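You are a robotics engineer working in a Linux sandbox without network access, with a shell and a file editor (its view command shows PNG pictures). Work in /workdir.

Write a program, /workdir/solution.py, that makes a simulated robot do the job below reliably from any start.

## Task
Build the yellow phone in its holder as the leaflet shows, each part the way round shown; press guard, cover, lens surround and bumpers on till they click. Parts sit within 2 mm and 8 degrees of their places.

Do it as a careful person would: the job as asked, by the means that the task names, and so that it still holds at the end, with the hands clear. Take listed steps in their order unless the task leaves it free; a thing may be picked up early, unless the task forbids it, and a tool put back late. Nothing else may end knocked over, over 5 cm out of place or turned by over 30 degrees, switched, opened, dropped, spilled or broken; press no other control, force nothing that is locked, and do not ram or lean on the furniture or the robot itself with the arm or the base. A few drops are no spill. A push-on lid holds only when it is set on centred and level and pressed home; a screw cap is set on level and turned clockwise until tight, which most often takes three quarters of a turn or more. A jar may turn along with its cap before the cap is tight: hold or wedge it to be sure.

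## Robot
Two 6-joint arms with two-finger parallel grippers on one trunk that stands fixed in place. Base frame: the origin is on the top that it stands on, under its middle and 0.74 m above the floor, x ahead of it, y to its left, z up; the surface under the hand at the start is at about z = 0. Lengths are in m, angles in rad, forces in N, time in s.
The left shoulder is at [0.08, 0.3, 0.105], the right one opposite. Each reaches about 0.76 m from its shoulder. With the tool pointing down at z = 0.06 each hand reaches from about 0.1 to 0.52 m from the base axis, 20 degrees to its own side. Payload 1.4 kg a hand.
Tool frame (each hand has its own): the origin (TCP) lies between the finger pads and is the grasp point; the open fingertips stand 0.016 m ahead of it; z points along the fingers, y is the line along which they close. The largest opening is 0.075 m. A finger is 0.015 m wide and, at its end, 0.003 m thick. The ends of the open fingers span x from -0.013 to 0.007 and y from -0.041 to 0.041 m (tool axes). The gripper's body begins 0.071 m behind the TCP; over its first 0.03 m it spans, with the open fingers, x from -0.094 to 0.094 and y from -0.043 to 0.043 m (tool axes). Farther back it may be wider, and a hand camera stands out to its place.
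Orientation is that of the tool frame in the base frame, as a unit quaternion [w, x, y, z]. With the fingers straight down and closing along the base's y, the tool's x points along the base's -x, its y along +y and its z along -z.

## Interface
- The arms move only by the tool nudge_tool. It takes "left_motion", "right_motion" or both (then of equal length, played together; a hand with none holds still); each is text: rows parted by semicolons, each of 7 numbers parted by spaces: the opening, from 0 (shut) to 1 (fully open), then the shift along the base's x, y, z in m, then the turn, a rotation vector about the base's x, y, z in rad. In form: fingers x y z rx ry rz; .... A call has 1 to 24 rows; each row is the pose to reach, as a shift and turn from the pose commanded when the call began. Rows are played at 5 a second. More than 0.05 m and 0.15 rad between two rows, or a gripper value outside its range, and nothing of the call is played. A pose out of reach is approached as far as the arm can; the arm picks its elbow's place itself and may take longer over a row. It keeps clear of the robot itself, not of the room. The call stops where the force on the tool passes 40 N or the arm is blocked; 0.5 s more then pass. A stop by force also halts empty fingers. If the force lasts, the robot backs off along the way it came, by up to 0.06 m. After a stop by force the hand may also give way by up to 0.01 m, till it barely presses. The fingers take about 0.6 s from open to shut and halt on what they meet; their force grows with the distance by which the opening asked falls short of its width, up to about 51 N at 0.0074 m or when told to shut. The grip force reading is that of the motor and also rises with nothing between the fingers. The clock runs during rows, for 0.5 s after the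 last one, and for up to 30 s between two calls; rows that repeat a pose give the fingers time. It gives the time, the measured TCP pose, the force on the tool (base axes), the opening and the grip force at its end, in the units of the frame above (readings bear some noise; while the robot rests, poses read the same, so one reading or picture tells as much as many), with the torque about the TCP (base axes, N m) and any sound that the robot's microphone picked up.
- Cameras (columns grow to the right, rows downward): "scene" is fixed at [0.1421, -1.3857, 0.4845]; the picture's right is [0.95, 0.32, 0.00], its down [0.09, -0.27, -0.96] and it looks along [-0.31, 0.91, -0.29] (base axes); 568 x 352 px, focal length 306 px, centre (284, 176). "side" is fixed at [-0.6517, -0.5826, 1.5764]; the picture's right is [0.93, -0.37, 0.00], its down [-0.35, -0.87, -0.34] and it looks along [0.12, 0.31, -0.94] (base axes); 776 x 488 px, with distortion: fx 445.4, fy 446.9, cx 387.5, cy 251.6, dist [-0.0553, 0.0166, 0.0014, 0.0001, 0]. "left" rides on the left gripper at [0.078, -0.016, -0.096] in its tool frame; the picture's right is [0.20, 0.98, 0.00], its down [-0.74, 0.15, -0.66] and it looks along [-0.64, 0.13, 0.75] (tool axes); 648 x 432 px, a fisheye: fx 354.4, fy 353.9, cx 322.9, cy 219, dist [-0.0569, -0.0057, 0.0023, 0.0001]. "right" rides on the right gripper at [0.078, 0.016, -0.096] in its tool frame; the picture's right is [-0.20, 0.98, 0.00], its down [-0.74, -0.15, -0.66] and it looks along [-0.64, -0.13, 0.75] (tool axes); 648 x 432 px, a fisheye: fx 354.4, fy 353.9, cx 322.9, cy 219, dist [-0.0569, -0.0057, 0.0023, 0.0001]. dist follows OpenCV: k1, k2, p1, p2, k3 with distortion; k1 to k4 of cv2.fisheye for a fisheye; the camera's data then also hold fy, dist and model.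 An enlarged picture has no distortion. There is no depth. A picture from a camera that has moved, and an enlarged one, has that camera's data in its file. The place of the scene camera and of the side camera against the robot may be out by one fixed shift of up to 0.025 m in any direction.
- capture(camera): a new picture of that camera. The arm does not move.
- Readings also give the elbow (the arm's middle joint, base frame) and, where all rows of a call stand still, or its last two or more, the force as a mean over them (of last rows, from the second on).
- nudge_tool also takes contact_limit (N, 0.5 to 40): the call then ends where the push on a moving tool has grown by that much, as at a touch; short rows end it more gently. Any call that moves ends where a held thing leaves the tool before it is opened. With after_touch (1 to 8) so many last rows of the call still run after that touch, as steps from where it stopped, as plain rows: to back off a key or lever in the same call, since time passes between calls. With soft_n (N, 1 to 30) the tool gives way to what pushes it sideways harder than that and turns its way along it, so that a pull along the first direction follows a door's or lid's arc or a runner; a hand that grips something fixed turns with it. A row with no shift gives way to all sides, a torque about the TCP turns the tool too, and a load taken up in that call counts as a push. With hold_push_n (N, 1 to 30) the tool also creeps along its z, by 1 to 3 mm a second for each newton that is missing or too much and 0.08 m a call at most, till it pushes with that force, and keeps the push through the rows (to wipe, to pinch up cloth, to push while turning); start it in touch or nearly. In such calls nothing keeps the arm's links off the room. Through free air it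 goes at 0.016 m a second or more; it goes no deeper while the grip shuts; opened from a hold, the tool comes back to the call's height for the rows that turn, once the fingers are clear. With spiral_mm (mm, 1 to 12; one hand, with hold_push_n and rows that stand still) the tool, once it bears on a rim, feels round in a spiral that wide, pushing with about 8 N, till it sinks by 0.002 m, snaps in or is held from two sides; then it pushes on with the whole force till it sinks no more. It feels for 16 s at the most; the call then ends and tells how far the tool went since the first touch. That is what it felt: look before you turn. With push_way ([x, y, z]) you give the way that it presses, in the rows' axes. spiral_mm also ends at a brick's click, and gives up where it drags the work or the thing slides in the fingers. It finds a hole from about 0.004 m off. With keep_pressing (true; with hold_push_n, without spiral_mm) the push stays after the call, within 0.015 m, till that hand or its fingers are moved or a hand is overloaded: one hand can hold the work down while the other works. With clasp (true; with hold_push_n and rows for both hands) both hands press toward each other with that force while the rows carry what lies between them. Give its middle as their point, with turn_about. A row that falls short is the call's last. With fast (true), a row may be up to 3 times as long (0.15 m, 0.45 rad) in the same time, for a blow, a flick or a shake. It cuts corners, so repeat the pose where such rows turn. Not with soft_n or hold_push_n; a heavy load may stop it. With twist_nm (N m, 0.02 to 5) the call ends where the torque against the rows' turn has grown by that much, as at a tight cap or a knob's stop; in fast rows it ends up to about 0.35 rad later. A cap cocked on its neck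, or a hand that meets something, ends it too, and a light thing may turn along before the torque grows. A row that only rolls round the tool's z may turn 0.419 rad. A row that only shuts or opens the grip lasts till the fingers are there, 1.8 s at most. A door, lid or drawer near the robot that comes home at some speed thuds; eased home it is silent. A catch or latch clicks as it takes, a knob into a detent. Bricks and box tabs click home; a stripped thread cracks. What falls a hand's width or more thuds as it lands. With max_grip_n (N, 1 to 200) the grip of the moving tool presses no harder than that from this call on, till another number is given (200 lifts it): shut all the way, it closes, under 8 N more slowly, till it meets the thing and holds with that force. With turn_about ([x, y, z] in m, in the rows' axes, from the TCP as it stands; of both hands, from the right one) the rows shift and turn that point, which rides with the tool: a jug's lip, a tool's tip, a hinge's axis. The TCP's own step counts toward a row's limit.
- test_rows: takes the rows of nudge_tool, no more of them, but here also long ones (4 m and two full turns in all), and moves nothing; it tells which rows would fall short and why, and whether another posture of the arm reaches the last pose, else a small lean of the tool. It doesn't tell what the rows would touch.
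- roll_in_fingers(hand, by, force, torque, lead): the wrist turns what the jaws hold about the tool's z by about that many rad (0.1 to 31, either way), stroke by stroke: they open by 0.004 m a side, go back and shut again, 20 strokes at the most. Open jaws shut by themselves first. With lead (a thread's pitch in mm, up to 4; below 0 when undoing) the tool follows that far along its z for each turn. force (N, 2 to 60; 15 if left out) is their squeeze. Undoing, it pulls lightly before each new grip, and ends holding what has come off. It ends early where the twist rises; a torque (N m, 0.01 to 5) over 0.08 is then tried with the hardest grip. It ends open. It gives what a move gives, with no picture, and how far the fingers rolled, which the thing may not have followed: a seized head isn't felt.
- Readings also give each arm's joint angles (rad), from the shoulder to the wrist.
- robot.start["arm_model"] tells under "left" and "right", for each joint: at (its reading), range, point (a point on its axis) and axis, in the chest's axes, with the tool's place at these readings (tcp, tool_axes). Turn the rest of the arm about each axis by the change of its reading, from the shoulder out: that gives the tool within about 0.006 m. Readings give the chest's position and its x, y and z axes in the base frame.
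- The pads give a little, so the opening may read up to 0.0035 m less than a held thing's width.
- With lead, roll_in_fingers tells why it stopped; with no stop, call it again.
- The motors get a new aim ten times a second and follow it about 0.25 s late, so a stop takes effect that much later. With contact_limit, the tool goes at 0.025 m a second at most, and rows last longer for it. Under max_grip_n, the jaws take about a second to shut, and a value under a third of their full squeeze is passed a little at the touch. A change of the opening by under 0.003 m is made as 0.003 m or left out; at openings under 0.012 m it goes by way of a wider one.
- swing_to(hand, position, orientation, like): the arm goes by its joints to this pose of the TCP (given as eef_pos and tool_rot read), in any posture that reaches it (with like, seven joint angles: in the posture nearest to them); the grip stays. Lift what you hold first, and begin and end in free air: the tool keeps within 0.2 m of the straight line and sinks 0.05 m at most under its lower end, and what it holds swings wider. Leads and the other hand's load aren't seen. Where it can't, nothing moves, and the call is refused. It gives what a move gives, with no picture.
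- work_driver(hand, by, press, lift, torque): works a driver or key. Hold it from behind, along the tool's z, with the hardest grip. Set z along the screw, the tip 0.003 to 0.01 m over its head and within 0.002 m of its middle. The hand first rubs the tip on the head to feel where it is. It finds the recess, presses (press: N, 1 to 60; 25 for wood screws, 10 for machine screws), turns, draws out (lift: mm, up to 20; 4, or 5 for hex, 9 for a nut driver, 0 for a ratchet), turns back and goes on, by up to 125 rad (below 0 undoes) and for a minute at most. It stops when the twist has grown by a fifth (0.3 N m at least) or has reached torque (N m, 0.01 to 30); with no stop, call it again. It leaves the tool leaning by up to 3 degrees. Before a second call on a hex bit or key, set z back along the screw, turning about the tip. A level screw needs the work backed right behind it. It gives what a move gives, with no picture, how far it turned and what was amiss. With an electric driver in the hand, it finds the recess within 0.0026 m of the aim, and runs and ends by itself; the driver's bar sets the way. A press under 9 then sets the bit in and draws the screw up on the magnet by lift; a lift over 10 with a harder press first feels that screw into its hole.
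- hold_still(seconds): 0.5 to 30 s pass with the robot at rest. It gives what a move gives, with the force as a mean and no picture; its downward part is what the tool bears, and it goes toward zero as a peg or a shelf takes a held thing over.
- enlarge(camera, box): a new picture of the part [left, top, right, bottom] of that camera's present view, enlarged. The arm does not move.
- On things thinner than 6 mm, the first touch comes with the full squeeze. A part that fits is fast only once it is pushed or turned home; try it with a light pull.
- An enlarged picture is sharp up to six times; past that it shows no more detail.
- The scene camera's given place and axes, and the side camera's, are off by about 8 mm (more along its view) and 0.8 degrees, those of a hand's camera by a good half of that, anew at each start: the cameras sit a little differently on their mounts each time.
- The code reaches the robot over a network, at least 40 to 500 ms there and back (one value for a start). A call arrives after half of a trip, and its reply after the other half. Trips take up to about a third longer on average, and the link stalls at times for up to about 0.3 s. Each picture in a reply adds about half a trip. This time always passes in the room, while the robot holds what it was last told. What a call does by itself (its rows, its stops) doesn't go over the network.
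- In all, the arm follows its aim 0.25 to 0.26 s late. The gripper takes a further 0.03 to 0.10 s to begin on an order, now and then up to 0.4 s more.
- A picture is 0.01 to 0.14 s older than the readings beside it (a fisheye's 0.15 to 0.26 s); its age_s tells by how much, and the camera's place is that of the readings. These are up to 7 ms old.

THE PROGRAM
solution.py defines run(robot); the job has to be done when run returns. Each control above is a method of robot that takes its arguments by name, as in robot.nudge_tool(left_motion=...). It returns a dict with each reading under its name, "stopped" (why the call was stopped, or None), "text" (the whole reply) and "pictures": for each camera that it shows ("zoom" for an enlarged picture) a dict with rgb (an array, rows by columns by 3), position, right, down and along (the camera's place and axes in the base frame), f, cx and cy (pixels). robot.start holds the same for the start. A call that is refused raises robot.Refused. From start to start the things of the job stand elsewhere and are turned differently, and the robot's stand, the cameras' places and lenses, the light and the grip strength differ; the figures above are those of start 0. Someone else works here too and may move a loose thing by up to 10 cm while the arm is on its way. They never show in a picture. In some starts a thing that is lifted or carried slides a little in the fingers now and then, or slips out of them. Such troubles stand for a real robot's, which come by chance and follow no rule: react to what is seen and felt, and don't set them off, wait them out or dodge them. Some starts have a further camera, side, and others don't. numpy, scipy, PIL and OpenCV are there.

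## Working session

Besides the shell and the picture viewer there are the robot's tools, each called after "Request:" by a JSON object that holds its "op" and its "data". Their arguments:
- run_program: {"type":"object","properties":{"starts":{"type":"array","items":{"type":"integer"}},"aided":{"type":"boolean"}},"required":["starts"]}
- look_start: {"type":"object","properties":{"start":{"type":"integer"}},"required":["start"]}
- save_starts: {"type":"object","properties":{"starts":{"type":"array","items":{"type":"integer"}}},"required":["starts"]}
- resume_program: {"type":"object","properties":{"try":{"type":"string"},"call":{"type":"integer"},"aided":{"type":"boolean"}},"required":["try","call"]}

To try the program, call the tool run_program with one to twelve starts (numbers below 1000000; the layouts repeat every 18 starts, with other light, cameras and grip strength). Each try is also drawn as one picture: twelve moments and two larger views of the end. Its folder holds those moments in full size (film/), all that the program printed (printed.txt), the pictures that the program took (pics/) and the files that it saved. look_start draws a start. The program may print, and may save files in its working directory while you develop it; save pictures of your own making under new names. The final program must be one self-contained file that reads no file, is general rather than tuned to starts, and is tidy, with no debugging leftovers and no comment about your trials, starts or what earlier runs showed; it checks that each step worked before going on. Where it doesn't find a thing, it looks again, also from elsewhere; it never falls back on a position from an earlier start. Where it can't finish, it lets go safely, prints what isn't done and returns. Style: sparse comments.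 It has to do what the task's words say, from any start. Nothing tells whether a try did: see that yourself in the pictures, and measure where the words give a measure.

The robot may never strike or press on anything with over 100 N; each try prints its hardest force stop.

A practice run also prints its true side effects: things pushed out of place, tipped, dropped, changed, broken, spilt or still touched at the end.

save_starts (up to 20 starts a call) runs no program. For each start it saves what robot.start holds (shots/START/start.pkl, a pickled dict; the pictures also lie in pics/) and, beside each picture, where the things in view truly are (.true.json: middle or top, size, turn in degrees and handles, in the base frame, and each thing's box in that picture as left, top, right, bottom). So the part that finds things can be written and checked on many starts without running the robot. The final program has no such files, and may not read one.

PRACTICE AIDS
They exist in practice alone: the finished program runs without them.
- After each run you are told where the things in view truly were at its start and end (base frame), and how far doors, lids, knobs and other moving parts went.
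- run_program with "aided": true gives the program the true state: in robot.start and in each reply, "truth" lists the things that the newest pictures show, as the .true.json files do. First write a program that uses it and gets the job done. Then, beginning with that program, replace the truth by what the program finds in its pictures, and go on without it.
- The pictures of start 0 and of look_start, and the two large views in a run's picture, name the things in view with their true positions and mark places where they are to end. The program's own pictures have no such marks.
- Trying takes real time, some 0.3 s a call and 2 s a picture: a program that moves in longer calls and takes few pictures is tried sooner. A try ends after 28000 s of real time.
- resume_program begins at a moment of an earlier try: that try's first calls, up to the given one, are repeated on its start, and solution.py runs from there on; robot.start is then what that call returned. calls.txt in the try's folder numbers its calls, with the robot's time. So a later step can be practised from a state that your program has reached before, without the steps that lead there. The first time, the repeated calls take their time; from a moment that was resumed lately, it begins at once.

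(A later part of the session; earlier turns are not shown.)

Request:
{"op": "run_program", "data": {"starts": [9,10,27]}}

```text
start 9: the program ran to its end; ended at 285 s after 158 calls; force stops 0; side effects: none; picture: runs/026_start9/film.png
truly, at the start (base frame, m): large camera module middle [0.391, 0.186, 0.013], turned -47.0 degrees; blue camera module middle [0.38, 0.234, 0.004], turned -143.0 degrees; red earpiece middle [0.282, 0.119, 0.012], turned -119.0 degrees; black loudspeaker middle [0.356, -0.163, 0.013], turned 37.0 degrees; green port board middle [0.365, -0.23, 0.018], turned -90.0 degrees; green logic board middle [0.45, 0.075, 0.018], turned -90.0 degrees; orange-banded battery middle [0.489, -0.201, 0.013], turned -131.0 degrees; white board guard middle [0.45, 0.145, 0.018], turned -90.0 degrees; ribbed back cover middle [0.48, -0.06, 0.019], turned -90.0 degrees; silver lens surround middle [0.465, -0.275, 0.018], turned -90.0 degrees; orange corner bumper middle [0.27, -0.349, 0.003], turned 11.0 degrees; orange corner bumper middle [0.263, -0.304, 0.012], turned -22.0 degrees; purple screen cloth middle [0.467, 0.408, 0.014], its own corners [[0.36, 0.452, 0.009], [0.376, 0.429, 0.001], [0.546, 0.384, 0.001], [0.541, 0.49, 0.001]], 36% lying open; yellow polishing cloth middle [0.458, -0.489, 0.016], its own corners [[0.453, -0.492, 0.001], [0.412, -0.581, 0.002], [0.473, -0.597, 0.009], [0.538, -0.372, 0.003]], 36% lying open; yellow phone frame middle [0.37, -0.06, 0.016], turned -90.0 degrees; blue work board middle [0.38, -0.06, 0.009], turned -90.0 degrees
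truly, at the end (base frame, m): large camera module middle [0.391, 0.186, 0.013], turned -47.0 degrees; red earpiece middle [0.282, 0.119, 0.012], turned -119.0 degrees; vibration motor middle [0.248, 0.116, 0.012], turned 144.0 degrees; black loudspeaker middle [0.356, -0.163, 0.013], turned 37.0 degrees; green port board middle [0.365, -0.23, 0.018], turned -90.0 degrees; green logic board middle [0.45, 0.075, 0.018], turned -90.0 degrees; orange-banded battery middle [0.489, -0.201, 0.013], turned -131.0 degrees; white board guard middle [0.45, 0.145, 0.018], turned -90.0 degrees; ribbed back cover middle [0.48, -0.06, 0.019], turned -90.0 degrees; silver lens surround middle [0.465, -0.275, 0.018], turned -90.0 degrees; orange corner bumper middle [0.127, -0.317, 0.003], turned -70.0 degrees; orange corner bumper middle [0.27, -0.349, 0.003], turned 11.0 degrees; orange corner bumper middle [0.263, -0.304, 0.012], turned -22.0 degrees; yellow polishing cloth middle [0.458, -0.489, 0.016], its own corners [[0.453, -0.492, 0.001], [0.412, -0.581, 0.002], [0.473, -0.597, 0.009], [0.538, -0.372, 0.003]], 36% lying open; yellow phone frame middle [0.37, -0.06, 0.016], turned -90.0 degrees; blue work board middle [0.38, -0.06, 0.009], turned -90.0 degrees

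start 10: the program ran to its end; ended at 364 s after 151 calls; force stops 0; side effects: none; picture: runs/026_start10/film.png
truly, at the start (base frame, m): large camera module middle [0.279, 0.188, 0.013], turned -92.0 degrees; blue camera module middle [0.433, -0.064, 0.013], turned 161.0 degrees; selfie camera module middle [0.392, 0.094, 0.012], turned 5.0 degrees; black loudspeaker middle [0.434, -0.261, 0.013], turned -75.0 degrees; green port board middle [0.265, -0.23, 0.018], turned -90.0 degrees; green logic board middle [0.35, 0.075, 0.018], turned -90.0 degrees; orange-banded battery middle [0.425, -0.182, 0.013], turned -101.0 degrees; white board guard middle [0.35, 0.145, 0.018], turned -90.0 degrees; ribbed back cover middle [0.38, -0.06, 0.019], turned -90.0 degrees; silver lens surround middle [0.365, -0.275, 0.018], turned -90.0 degrees; purple screen cloth middle [0.367, 0.408, 0.014], its own corners [[0.26, 0.452, 0.009], [0.276, 0.429, 0.001], [0.446, 0.384, 0.001], [0.441, 0.49, 0.001]], 36% lying open; yellow polishing cloth middle [0.358, -0.489, 0.016], its own corners [[0.353, -0.492, 0.001], [0.312, -0.581, 0.002], [0.373, -0.597, 0.009], [0.438, -0.372, 0.003]], 36% lying open; blue work board middle [0.28, -0.06, 0.009], turned -90.0 degrees; yellow phone frame middle [0.27, -0.06, 0.016], turned -90.0 degrees; grey work board middle [0.32, -0.325, -0.156], turned -90.0 degrees; phone building leaflet middle [0.575, -0.06, 0.133], turned -90.0 degrees
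truly, at the end (base frame, m): blue camera module middle [0.433, -0.064, 0.013], turned 161.0 degrees; red earpiece middle [0.219, 0.054, 0.012], turned -54.0 degrees; vibration motor middle [0.15, 0.138, 0.012], turned 47.0 degrees; black loudspeaker middle [0.434, -0.261, 0.013], turned -75.0 degrees; green port board middle [0.265, -0.23, 0.018], turned -90.0 degrees; green logic board middle [0.35, 0.075, 0.018], turned -90.0 degrees; orange-banded battery middle [0.425, -0.182, 0.013], turned -101.0 degrees; white board guard middle [0.35, 0.145, 0.018], turned -90.0 degrees; ribbed back cover middle [0.38, -0.06, 0.019], turned -90.0 degrees; silver lens surround middle [0.365, -0.275, 0.018], turned -90.0 degrees; orange corner bumper middle [0.136, 0.061, 0.012], turned 111.0 degrees; orange corner bumper middle [0.144, -0.273, 0.012], turned 84.0 degrees; orange corner bumper middle [0.135, -0.188, 0.012], turned 60.0 degrees; orange corner bumper middle [0.154, -0.24, 0.012], turned 144.0 degrees; yellow polishing cloth middle [0.358, -0.489, 0.016], its own corners [[0.353, -0.492, 0.001], [0.312, -0.581, 0.002], [0.373, -0.597, 0.009], [0.438, -0.372, 0.003]], 36% lying open; purple screen cloth middle [0.367, 0.408, 0.014], its own corners [[0.26, 0.452, 0.009], [0.276, 0.429, 0.001], [0.446, 0.384, 0.001], [0.441, 0.49, 0.001]], 36% lying open

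start 27: the program ran to its end; ended at 262 s after 121 calls; force stops 0; side effects: none; picture: runs/026_start27/film.png
truly, at the start (base frame, m): large camera module middle [0.391, 0.186, 0.013], turned -47.0 degrees; blue camera module middle [0.38, 0.234, 0.004], turned -143.0 degrees; red earpiece middle [0.282, 0.119, 0.012], turned -119.0 degrees; black loudspeaker middle [0.356, -0.163, 0.013], turned 37.0 degrees; green port board middle [0.365, -0.23, 0.018], turned -90.0 degrees; green logic board middle [0.45, 0.075, 0.018], turned -90.0 degrees; orange-banded battery middle [0.489, -0.201, 0.013], turned -131.0 degrees; white board guard middle [0.45, 0.145, 0.018], turned -90.0 degrees; ribbed back cover middle [0.48, -0.06, 0.019], turned -90.0 degrees; silver lens surround middle [0.465, -0.275, 0.018], turned -90.0 degrees; orange corner bumper middle [0.27, -0.349, 0.003], turned 11.0 degrees; orange corner bumper middle [0.263, -0.304, 0.012], turned -22.0 degrees; purple screen cloth middle [0.467, 0.408, 0.014], its own corners [[0.36, 0.452, 0.009], [0.376, 0.429, 0.001], [0.546, 0.384, 0.001], [0.541, 0.49, 0.001]], 36% lying open; yellow polishing cloth middle [0.458, -0.489, 0.016], its own corners [[0.453, -0.492, 0.001], [0.412, -0.581, 0.002], [0.473, -0.597, 0.009], [0.538, -0.372, 0.003]], 36% lying open; yellow phone frame middle [0.37, -0.06, 0.016], turned -90.0 degrees; blue work board middle [0.38, -0.06, 0.009], turned -90.0 degrees
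truly, at the end (base frame, m): red earpiece middle [0.282, 0.119, 0.012], turned -119.0 degrees; vibration motor middle [0.248, 0.116, 0.012], turned 144.0 degrees; black loudspeaker middle [0.356, -0.163, 0.013], turned 37.0 degrees; green port board middle [0.365, -0.23, 0.018], turned -90.0 degrees; green logic board middle [0.45, 0.075, 0.018], turned -90.0 degrees; orange-banded battery middle [0.489, -0.201, 0.013], turned -131.0 degrees; ribbed back cover middle [0.48, -0.06, 0.019], turned -90.0 degrees; silver lens surround middle [0.465, -0.275, 0.018], turned -90.0 degrees; orange corner bumper middle [0.127, -0.317, 0.003], turned -70.0 degrees; orange corner bumper middle [0.27, -0.349, 0.003], turned 11.0 degrees; orange corner bumper middle [0.263, -0.304, 0.012], turned -22.0 degrees; yellow polishing cloth middle [0.458, -0.489, 0.016], its own corners [[0.453, -0.492, 0.001], [0.412, -0.581, 0.002], [0.473, -0.597, 0.009], [0.538, -0.372, 0.003]], 36% lying open; yellow phone frame middle [0.37, -0.06, 0.016], turned -90.0 degrees; blue work board middle [0.38, -0.06, 0.009], turned -90.0 degrees; blue pressure bar middle [0.355, -0.468, -0.151], turned -90.0 degrees; blue pressure bar middle [0.355, -0.523, -0.151], turned -90.0 degrees
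```

```bash
cd /workdir; for d in runs/026*; do echo $d; grep -E '=====|inspect b|!!!|BROKEN|Error|track b|END' $d/trace.txt | cut -c1-200; grep EXP $d/trace.txt | head -15| awk '{printf "%s ", $0}' | sed 's/  EXP/|/g'; echo; done
```

```text
runs/026_start10
  inspect bumper [-125.9 -212.8   12. ] t0 y0 w215 sh0.68 su0.75
!!! the left hand cannot reach [-131. -282.   54.]
  inspect bumper [-125.9 -212.7   12. ] t0 y-8 w231 sh0.68 su0.79
!!! the left hand cannot reach [-131. -282.   54.]
  inspect bumper [-125.9 -212.7   12. ] t0 y3 w229 sh0.68 su0.79
!!! the left hand cannot reach [-131. -282.   54.]
  inspect bumper [-125.9 -212.7   12. ] t0 y12 w221 sh0.69 su0.77
!!! the left hand cannot reach [-131. -282.   54.]
  inspect bumper [-125.9 -212.7   12. ] t0 y12 w229 sh0.68 su0.79
!!! the left hand cannot reach [-131. -282.   54.]
  inspect bumper [-125.9 -212.7   12. ] t0 y9 w224 sh0.67 su0.78
!!! the left hand cannot reach [-131. -282.   54.]
END real 464 s, cpu 276 s, 271 MB

runs/026_start27
  inspect bumper [-246.5 -255.8    2.9] t0 y11 w295 sh0.75 su0.90
!!! the left hand cannot reach [-251. -330.   45.]
  inspect bumper [-243.3 -271.4    5.2] t90 y60 w66 sh0.44 su0.43
  inspect bumper [-239.4 -261.3    5.3] t97 y27 w8 sh0.54 su0.43
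  inspect bumper [-246.3 -267.3    4.4] t104 y-6 w-6 sh0.50 su0.27
END real 249 s, cpu 90 s, 378 MB

runs/026_start9
  inspect bumper [-245.8 -256.3    3. ] t0 y3 w314 sh0.75 su0.94
!!! the left hand cannot reach [-250. -330.   45.]
  inspect bumper [-243.3 -269.8    3. ] t180 y11 w120 sh0.54 su0.59
  inspect bumper [-240.1 -260.7    5.2] t90 y-148 w48 sh0.54 su0.38
  inspect bumper [-244.3 -264.2    5.6] t74 y-1 w46 sh0.56 su0.50
!!! the left hand cannot reach [-232. -319.   44.]
  inspect bumper [-246.4 -256.     3. ] t0 y6 w291 sh0.74 su0.88
!!! the left hand cannot reach [-251. -330.   45.]
  inspect bumper [-242.4 -269.1    3. ] t180 y4 w143 sh0.56 su0.66
  inspect bumper [-239.4 -261.     5.2] t90 y-147 w49 sh0.53 su0.38
  inspect bumper [-242.7 -268.9    3. ] t180 y4 w32 sh0.21 su0.31
END real 320 s, cpu 145 s, 386 MB
```

```bash
cd /workdir && ls && ls src dev && wc -l src/* && cat build.sh
```

```text
__pycache__
build.sh
dev
lib.py
pics
runs
shots
solution.py
src
start0
truth_all.txt
dev:
base0.py
colours.pkl
common.py
crop.py
draw.py
e1.py
e10.py
e11.py
e12.py
e2.py
e20.py
e21.py
e22.py
e3.py
e4.py
e5.py
e6.py
e7.py
e8.py
e9.py
ed.py
f1.py
fitfinger.py
fitframe.py
fitparts.py
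h.py
late.py
lsheet.py
off.py
p.py
rect.py
s.sh
s1.py
s2.py
sheet.py
t1.py
t10.py
t11.py
t12.py
t13.py
t14.py
t15.py
t16.py
t17.py
t2.py
t20.py
t3.py
t4.py
t5.py
t6.py
t7.py
t8.py
t9.py
u1.py
u2.py
u3.py
u4.py
u5.py
u6.py
u7.py
u8.py
u9.py
v.py
vis0.py

src:
a_geometry.py
b_shapes.py
c_view.py
d_rig.py
e_arm.py
f_locate.py
g_parts.py
h_bench.py
i_sight.py
j_plan.py
k_work.py
   107 src/a_geometry.py
   142 src/b_shapes.py
   117 src/c_view.py
   102 src/d_rig.py
   310 src/e_arm.py
    78 src/f_locate.py
    80 src/g_parts.py
   138 src/h_bench.py
   337 src/i_sight.py
   250 src/j_plan.py
   473 src/k_work.py
  2134 total
#!/bin/bash
# ./build.sh                -> final solution.py (lines tagged #DBG removed)
# ./build.sh dev/common.py  -> solution.py with tracing
cd /workdir; cat src/*.py | grep -v '#DBG' > lib.py
if [ $# -eq 0 ]; then cp lib.py solution.py; else cat src/*.py "$@" > solution.py; fi
python3 -m py_compile solution.py && wc -l solution.py
```

```bash
cd /workdir && cat src/a_geometry.py src/b_shapes.py
```

```text
"""Builds the yellow phone. Lengths are in mm and poses are 4 x 4 matrices.

Work axes: the origin lies on the table under the phone's middle, y points to its camera end.
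Tool axes: the robot's, with the origin moved to the very end of the fingers.
"""
from functools import lru_cache, partial
from itertools import product

import cv2
import numpy as np
from scipy.optimize import least_squares
from scipy.spatial import ConvexHull
from scipy.spatial.transform import Rotation

X, Y, Z = np.eye(3)
DOWN = np.diag([-1.0, 1.0, -1.0])
DEG = np.pi / 180


class Trouble(Exception):
    """A step did not work out."""


class Slipped(Trouble):
    """What was held has left the fingers."""


def turn(v):
    """Rotation matrices of rotation vectors."""
    v = np.asarray(v, float)
    angle = np.linalg.norm(v, axis=-1)[..., None, None] + 1e-12
    k = np.cross(np.eye(3), v[..., None, :]) / angle
    return np.eye(3) + np.sin(angle) * k + (1 - np.cos(angle)) * k @ k


def rotvec(R):
    return Rotation.from_matrix(R.reshape(-1, 3, 3)).as_rotvec().reshape(R.shape[:-1])


def pose(p=(0, 0, 0), R=np.eye(3)):
    p, R = np.asarray(p, float), np.asarray(R, float)
    T = np.zeros(np.broadcast_shapes(p.shape[:-1], R.shape[:-2]) + (4, 4))
    T[..., :3, :3], T[..., :3, 3], T[..., 3, 3] = R, p, 1
    return T


inv = np.linalg.inv


def apply(T, points):
    return np.asarray(points, float) @ T[:3, :3].T + T[:3, 3]


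def shifted(T, shift=(0, 0, 0), spin=(0, 0, 0)):
    """T shifted, and turned about its own origin, in the outer axes."""
    return pose(T[..., :3, 3] + shift, turn(spin) @ T[..., :3, :3])


def gap(A, B):
    """The shift and the turn that lead from B to A."""
    return np.concatenate([A[..., :3, 3] - B[..., :3, 3],
                           rotvec(A[..., :3, :3] @ np.swapaxes(B[..., :3, :3], -1, -2))], -1)


def norm(v):
    return np.linalg.norm(v, axis=-1)


def unit(v):
    return v / (norm(v)[..., None] + 1e-12)


def tilt_of(T):
    return np.arccos(np.clip(T[2, 2], -1, 1))


def solid(points):
    """The planes of the points' convex hull."""
    return np.unique(ConvexHull(points).equations.round(5), axis=0)


def box(x0, x1, y0, y1, z0, z1):
    return np.array([[-1, 0, 0, x0], [1, 0, 0, -x1], [0, -1, 0, y0], [0, 1, 0, -y1],
                     [0, 0, -1, z0], [0, 0, 1, -z1]], float)


def placed(solids, T):
    return [s @ inv(T) for s in solids]


def clearance(points, solids):
    """How far the points lie outside the solids; below 0 inside."""
    out = np.full(points.shape[:-1], 99.0)
    for s in solids:
        out = np.minimum(out, (points @ s[:, :3].T + s[:, 3]).max(-1))
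    return out


def hidden(points, eye, solids, skin=0.0):
    """Which points have one of the solids between them and the eye."""
    out = np.zeros(len(points), bool)
    ray = unit(eye - points)
    for s in solids:
        speed = ray @ s[:, :3].T + 1e-9
        t = -(points @ s[:, :3].T + s[:, 3] + skin) / speed
        out |= np.maximum(np.where(speed < 0, t, 0).max(1), 0) < np.where(speed > 0, t, 1e9).min(1)
    return out


class Block:
    """An upright block with rounded corners; a flat one is a mark on the block under it."""

    def __init__(self, size, z, colour, at=(0, 0), corner=0.0, bevel=0.0, hollow=False):
        self.half, self.z, self.at = np.array(size, float) / 2, z, np.array(at, float)
        self.corner, self.bevel = max(corner, bevel), bevel
        self.colour, self.hollow = colour, hollow

    def outline(self, step):
        """Points round the block, with their outward normals and the length each stands for."""
        rows = []
        core = self.half - self.corner
        for k in range(4):
            out = turn(Z * k * np.pi / 2)[:2, 0]
            along = np.array([-out[1], out[0]])
            depth, reach = abs(out) @ self.half, abs(along) @ core
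            n = int(np.ceil(2 * reach / step - 1e-6))
            for t in (np.arange(n) + 0.5) / max(n, 1) * 2 - 1:
                rows.append([*(out * depth + along * reach * t), *out, 2 * reach / n])
            n = int(np.ceil(self.corner * np.pi / 2 / min(step, 2.0))) if self.corner > 0.8 else 0
            for a in (k + (np.arange(n) + 0.5) / max(n, 1)) * np.pi / 2:
                d = np.array([np.cos(a), np.sin(a)])
                rows.append([*((out + along) * core + d * self.corner), *d, self.corner * np.pi / 2 / n])
        rows = np.array(rows)
        flat = np.zeros((len(rows), 1))
        return np.hstack([rows[:, :2] + self.at, flat]), np.hstack([rows[:, 2:4], flat]), rows[:, 4]

    def planes(self):
        a = np.arange(0, 360, 22.5 if self.corner > 2 else 45 if self.corner > 0.8 else 90) * DEG
        n = np.c_[np.cos(a), np.sin(a)]
        reach = abs(n) @ (self.half - self.corner) + self.corner + n @ self.at
        return np.vstack([np.c_[n, 0 * a, -reach], [0, 0, -1, self.z[0]], [0, 0, 1, -self.z[1]]])

    def hull(self):
        if self.corner > 0.8:
            ring = self.outline(2 * self.half.max())[0]
        else:
            ring = np.array([(*(self.at + self.half * (i, j)), 0) for i in (1, -1) for j in (1, -1)])
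        return np.vstack([ring + Z * z for z in self.z])

    def covers(self, points):
        q = np.maximum(abs(points[:, :2] - self.at) - self.half + self.corner, 0)
        return norm(q) <= self.corner + 1e-6


class Shape:
    """Edges, coloured surface points and solids of a thing made of blocks."""

    def __init__(self, blocks, step=1.0, patch=1.2, walls=None):
        self.blocks = blocks
        self.solids = walls or [b.planes() for b in blocks if b.z[1] > b.z[0] and not b.hollow]
        self.skin = 0.12 + 0.3 * max(b.bevel for b in blocks)
        self.edges = np.vstack([e for i in range(len(blocks)) for e in self.block_edges(i, step)])
        self.faces = np.vstack([f for i in range(len(blocks)) for f in self.block_faces(i, patch)])

    def block_edges(self, i, step):
        """Rows of: point, the normals of both faces, radius, kind, block."""
        b = self.blocks[i]
        P, N, _ = b.outline(step)
        N = -N if b.hollow else N
        up = np.tile(Z, (len(P), 1))

        def rows(points, n1, n2, radius, kind):
            return np.c_[points, n1, n2, np.tile([radius, kind, i], (len(points), 1))]

        if b.z[0] == b.z[1]:
            yield rows(P + Z * b.z[1], up, N, 0, FOOT)
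            return
        yield rows(P - N * b.bevel + Z * (b.z[1] - b.bevel), up, N, b.bevel, RIDGE)
        if i == 0:
            yield rows(P - N * b.bevel + Z * (b.z[0] + b.bevel), -up, N, b.bevel, RIDGE)
        else:
            yield rows(P + Z * b.z[0], N, up, 0, FOOT)
        heights = np.arange(b.z[0] + 1, b.z[1] - 0.7, step)[:, None]
        if len(heights) and not b.hollow:
            for sx, sy in ((1, 1), (1, -1), (-1, 1), (-1, -1)):
                axis = np.r_[b.at + (b.half - b.corner) * (sx, sy), 0] + heights * Z
                yield rows(axis, 0 * axis + sx * X, 0 * axis + sy * Y, b.corner, RIDGE)

    def block_faces(self, i, step):
        """Rows of: point, normal, area, colour."""
        b = self.blocks[i]
        if b.colour is None:
            yield np.zeros((0, 8))
            return

        def rows(points, normal, area):
            return np.c_[points, normal + 0 * points, area + 0 * points[:, 0], np.full(len(points), b.colour)]

        n = np.ceil(2 * b.half / step).astype(int)
        grid = (np.mgrid[:n[0], :n[1]].reshape(2, -1).T + 0.5) / n * 2 * b.half - b.half + b.at
        grid = np.c_[grid, np.zeros(len(grid))]
        grid = grid[b.covers(grid)]
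        top = grid
        for later in self.blocks[i + 1:]:
            if later.hollow:
                grid = grid[~later.covers(grid)]
            if later.z[1] >= b.z[1] >= later.z[0]:
                top = top[~later.covers(top)]
        yield rows(top + Z * b.z[1], Z, np.prod(2 * b.half / n))
        if i == 0:
            yield rows(grid + Z * b.z[0], -Z, np.prod(2 * b.half / n))
        height = b.z[1] - b.z[0]
        P, N, length = b.outline(step)
        for k in range(levels := int(np.ceil(height / step))):
            yield rows(P + Z * (b.z[0] + height * (k + 0.5) / levels), N, length * height / levels)

    def visible_edges(self, T, eye, others=()):
        """Points, tangents, a direction out of the thing, whether on its silhouette, and rows."""
        eye_here = apply(inv(T), eye)
        E = self.edges
        P, n1, n2, radius = E[:, :3], E[:, 3:6], E[:, 6:9], E[:, 9:10]
        ray = unit(eye_here - P)
        f1, f2 = (ray * n1).sum(1), (ray * n2).sum(1)
        tangent = np.cross(n1, n2)
        ridge = E[:, 10] == RIDGE
        rim = ridge & (f1 * f2 < 0)
        crease = ridge & (np.minimum(f1, f2) > 0.12) & (radius[:, 0] < 0.9)
        out = unit(np.cross(tangent, ray))
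        out *= np.sign((out * np.where(rim[:, None], n1 + n2, n2 - n1 * ridge[:, None])).sum(1))[:, None]
        out[~ridge] *= np.sign((out * (n2 * (n1[:, 2:] > 0.5) + n1 * (n1[:, 2:] < 0.5))).sum(1))[~ridge, None]
        P = P + radius * np.where(rim[:, None], out, unit(n1 + n2))
        rows = np.flatnonzero(rim | crease | (~ridge & (f1 > 0.1)))
        rows = rows[~hidden(P[rows], eye_here, self.solids, self.skin)]
        rows = rows[~hidden(apply(T, P[rows]), eye, others)]
        R = T[:3, :3].T
        return apply(T, P[rows]), tangent[rows] @ R, out[rows] @ R, rim[rows], rows

    def visible_faces(self, T, eye, others=()):
        """Points, the area that each shows, its colour and how far it faces up."""
        eye_here = apply(inv(T), eye)
        F = self.faces
        facing = (unit(eye_here - F[:, :3]) * F[:, 3:6]).sum(1)
        rows = np.flatnonzero(facing > 0.05)
        rows = rows[~hidden(F[rows, :3], eye_here, self.solids, 0.12)]
        rows = rows[~hidden(apply(T, F[rows, :3]), eye, others)]
        return apply(T, F[rows, :3]), F[rows, 6] * facing[rows], F[rows, 7].astype(int), F[rows, 3:6] @ T[2, :3]


RIDGE, FOOT = 0, 1
```

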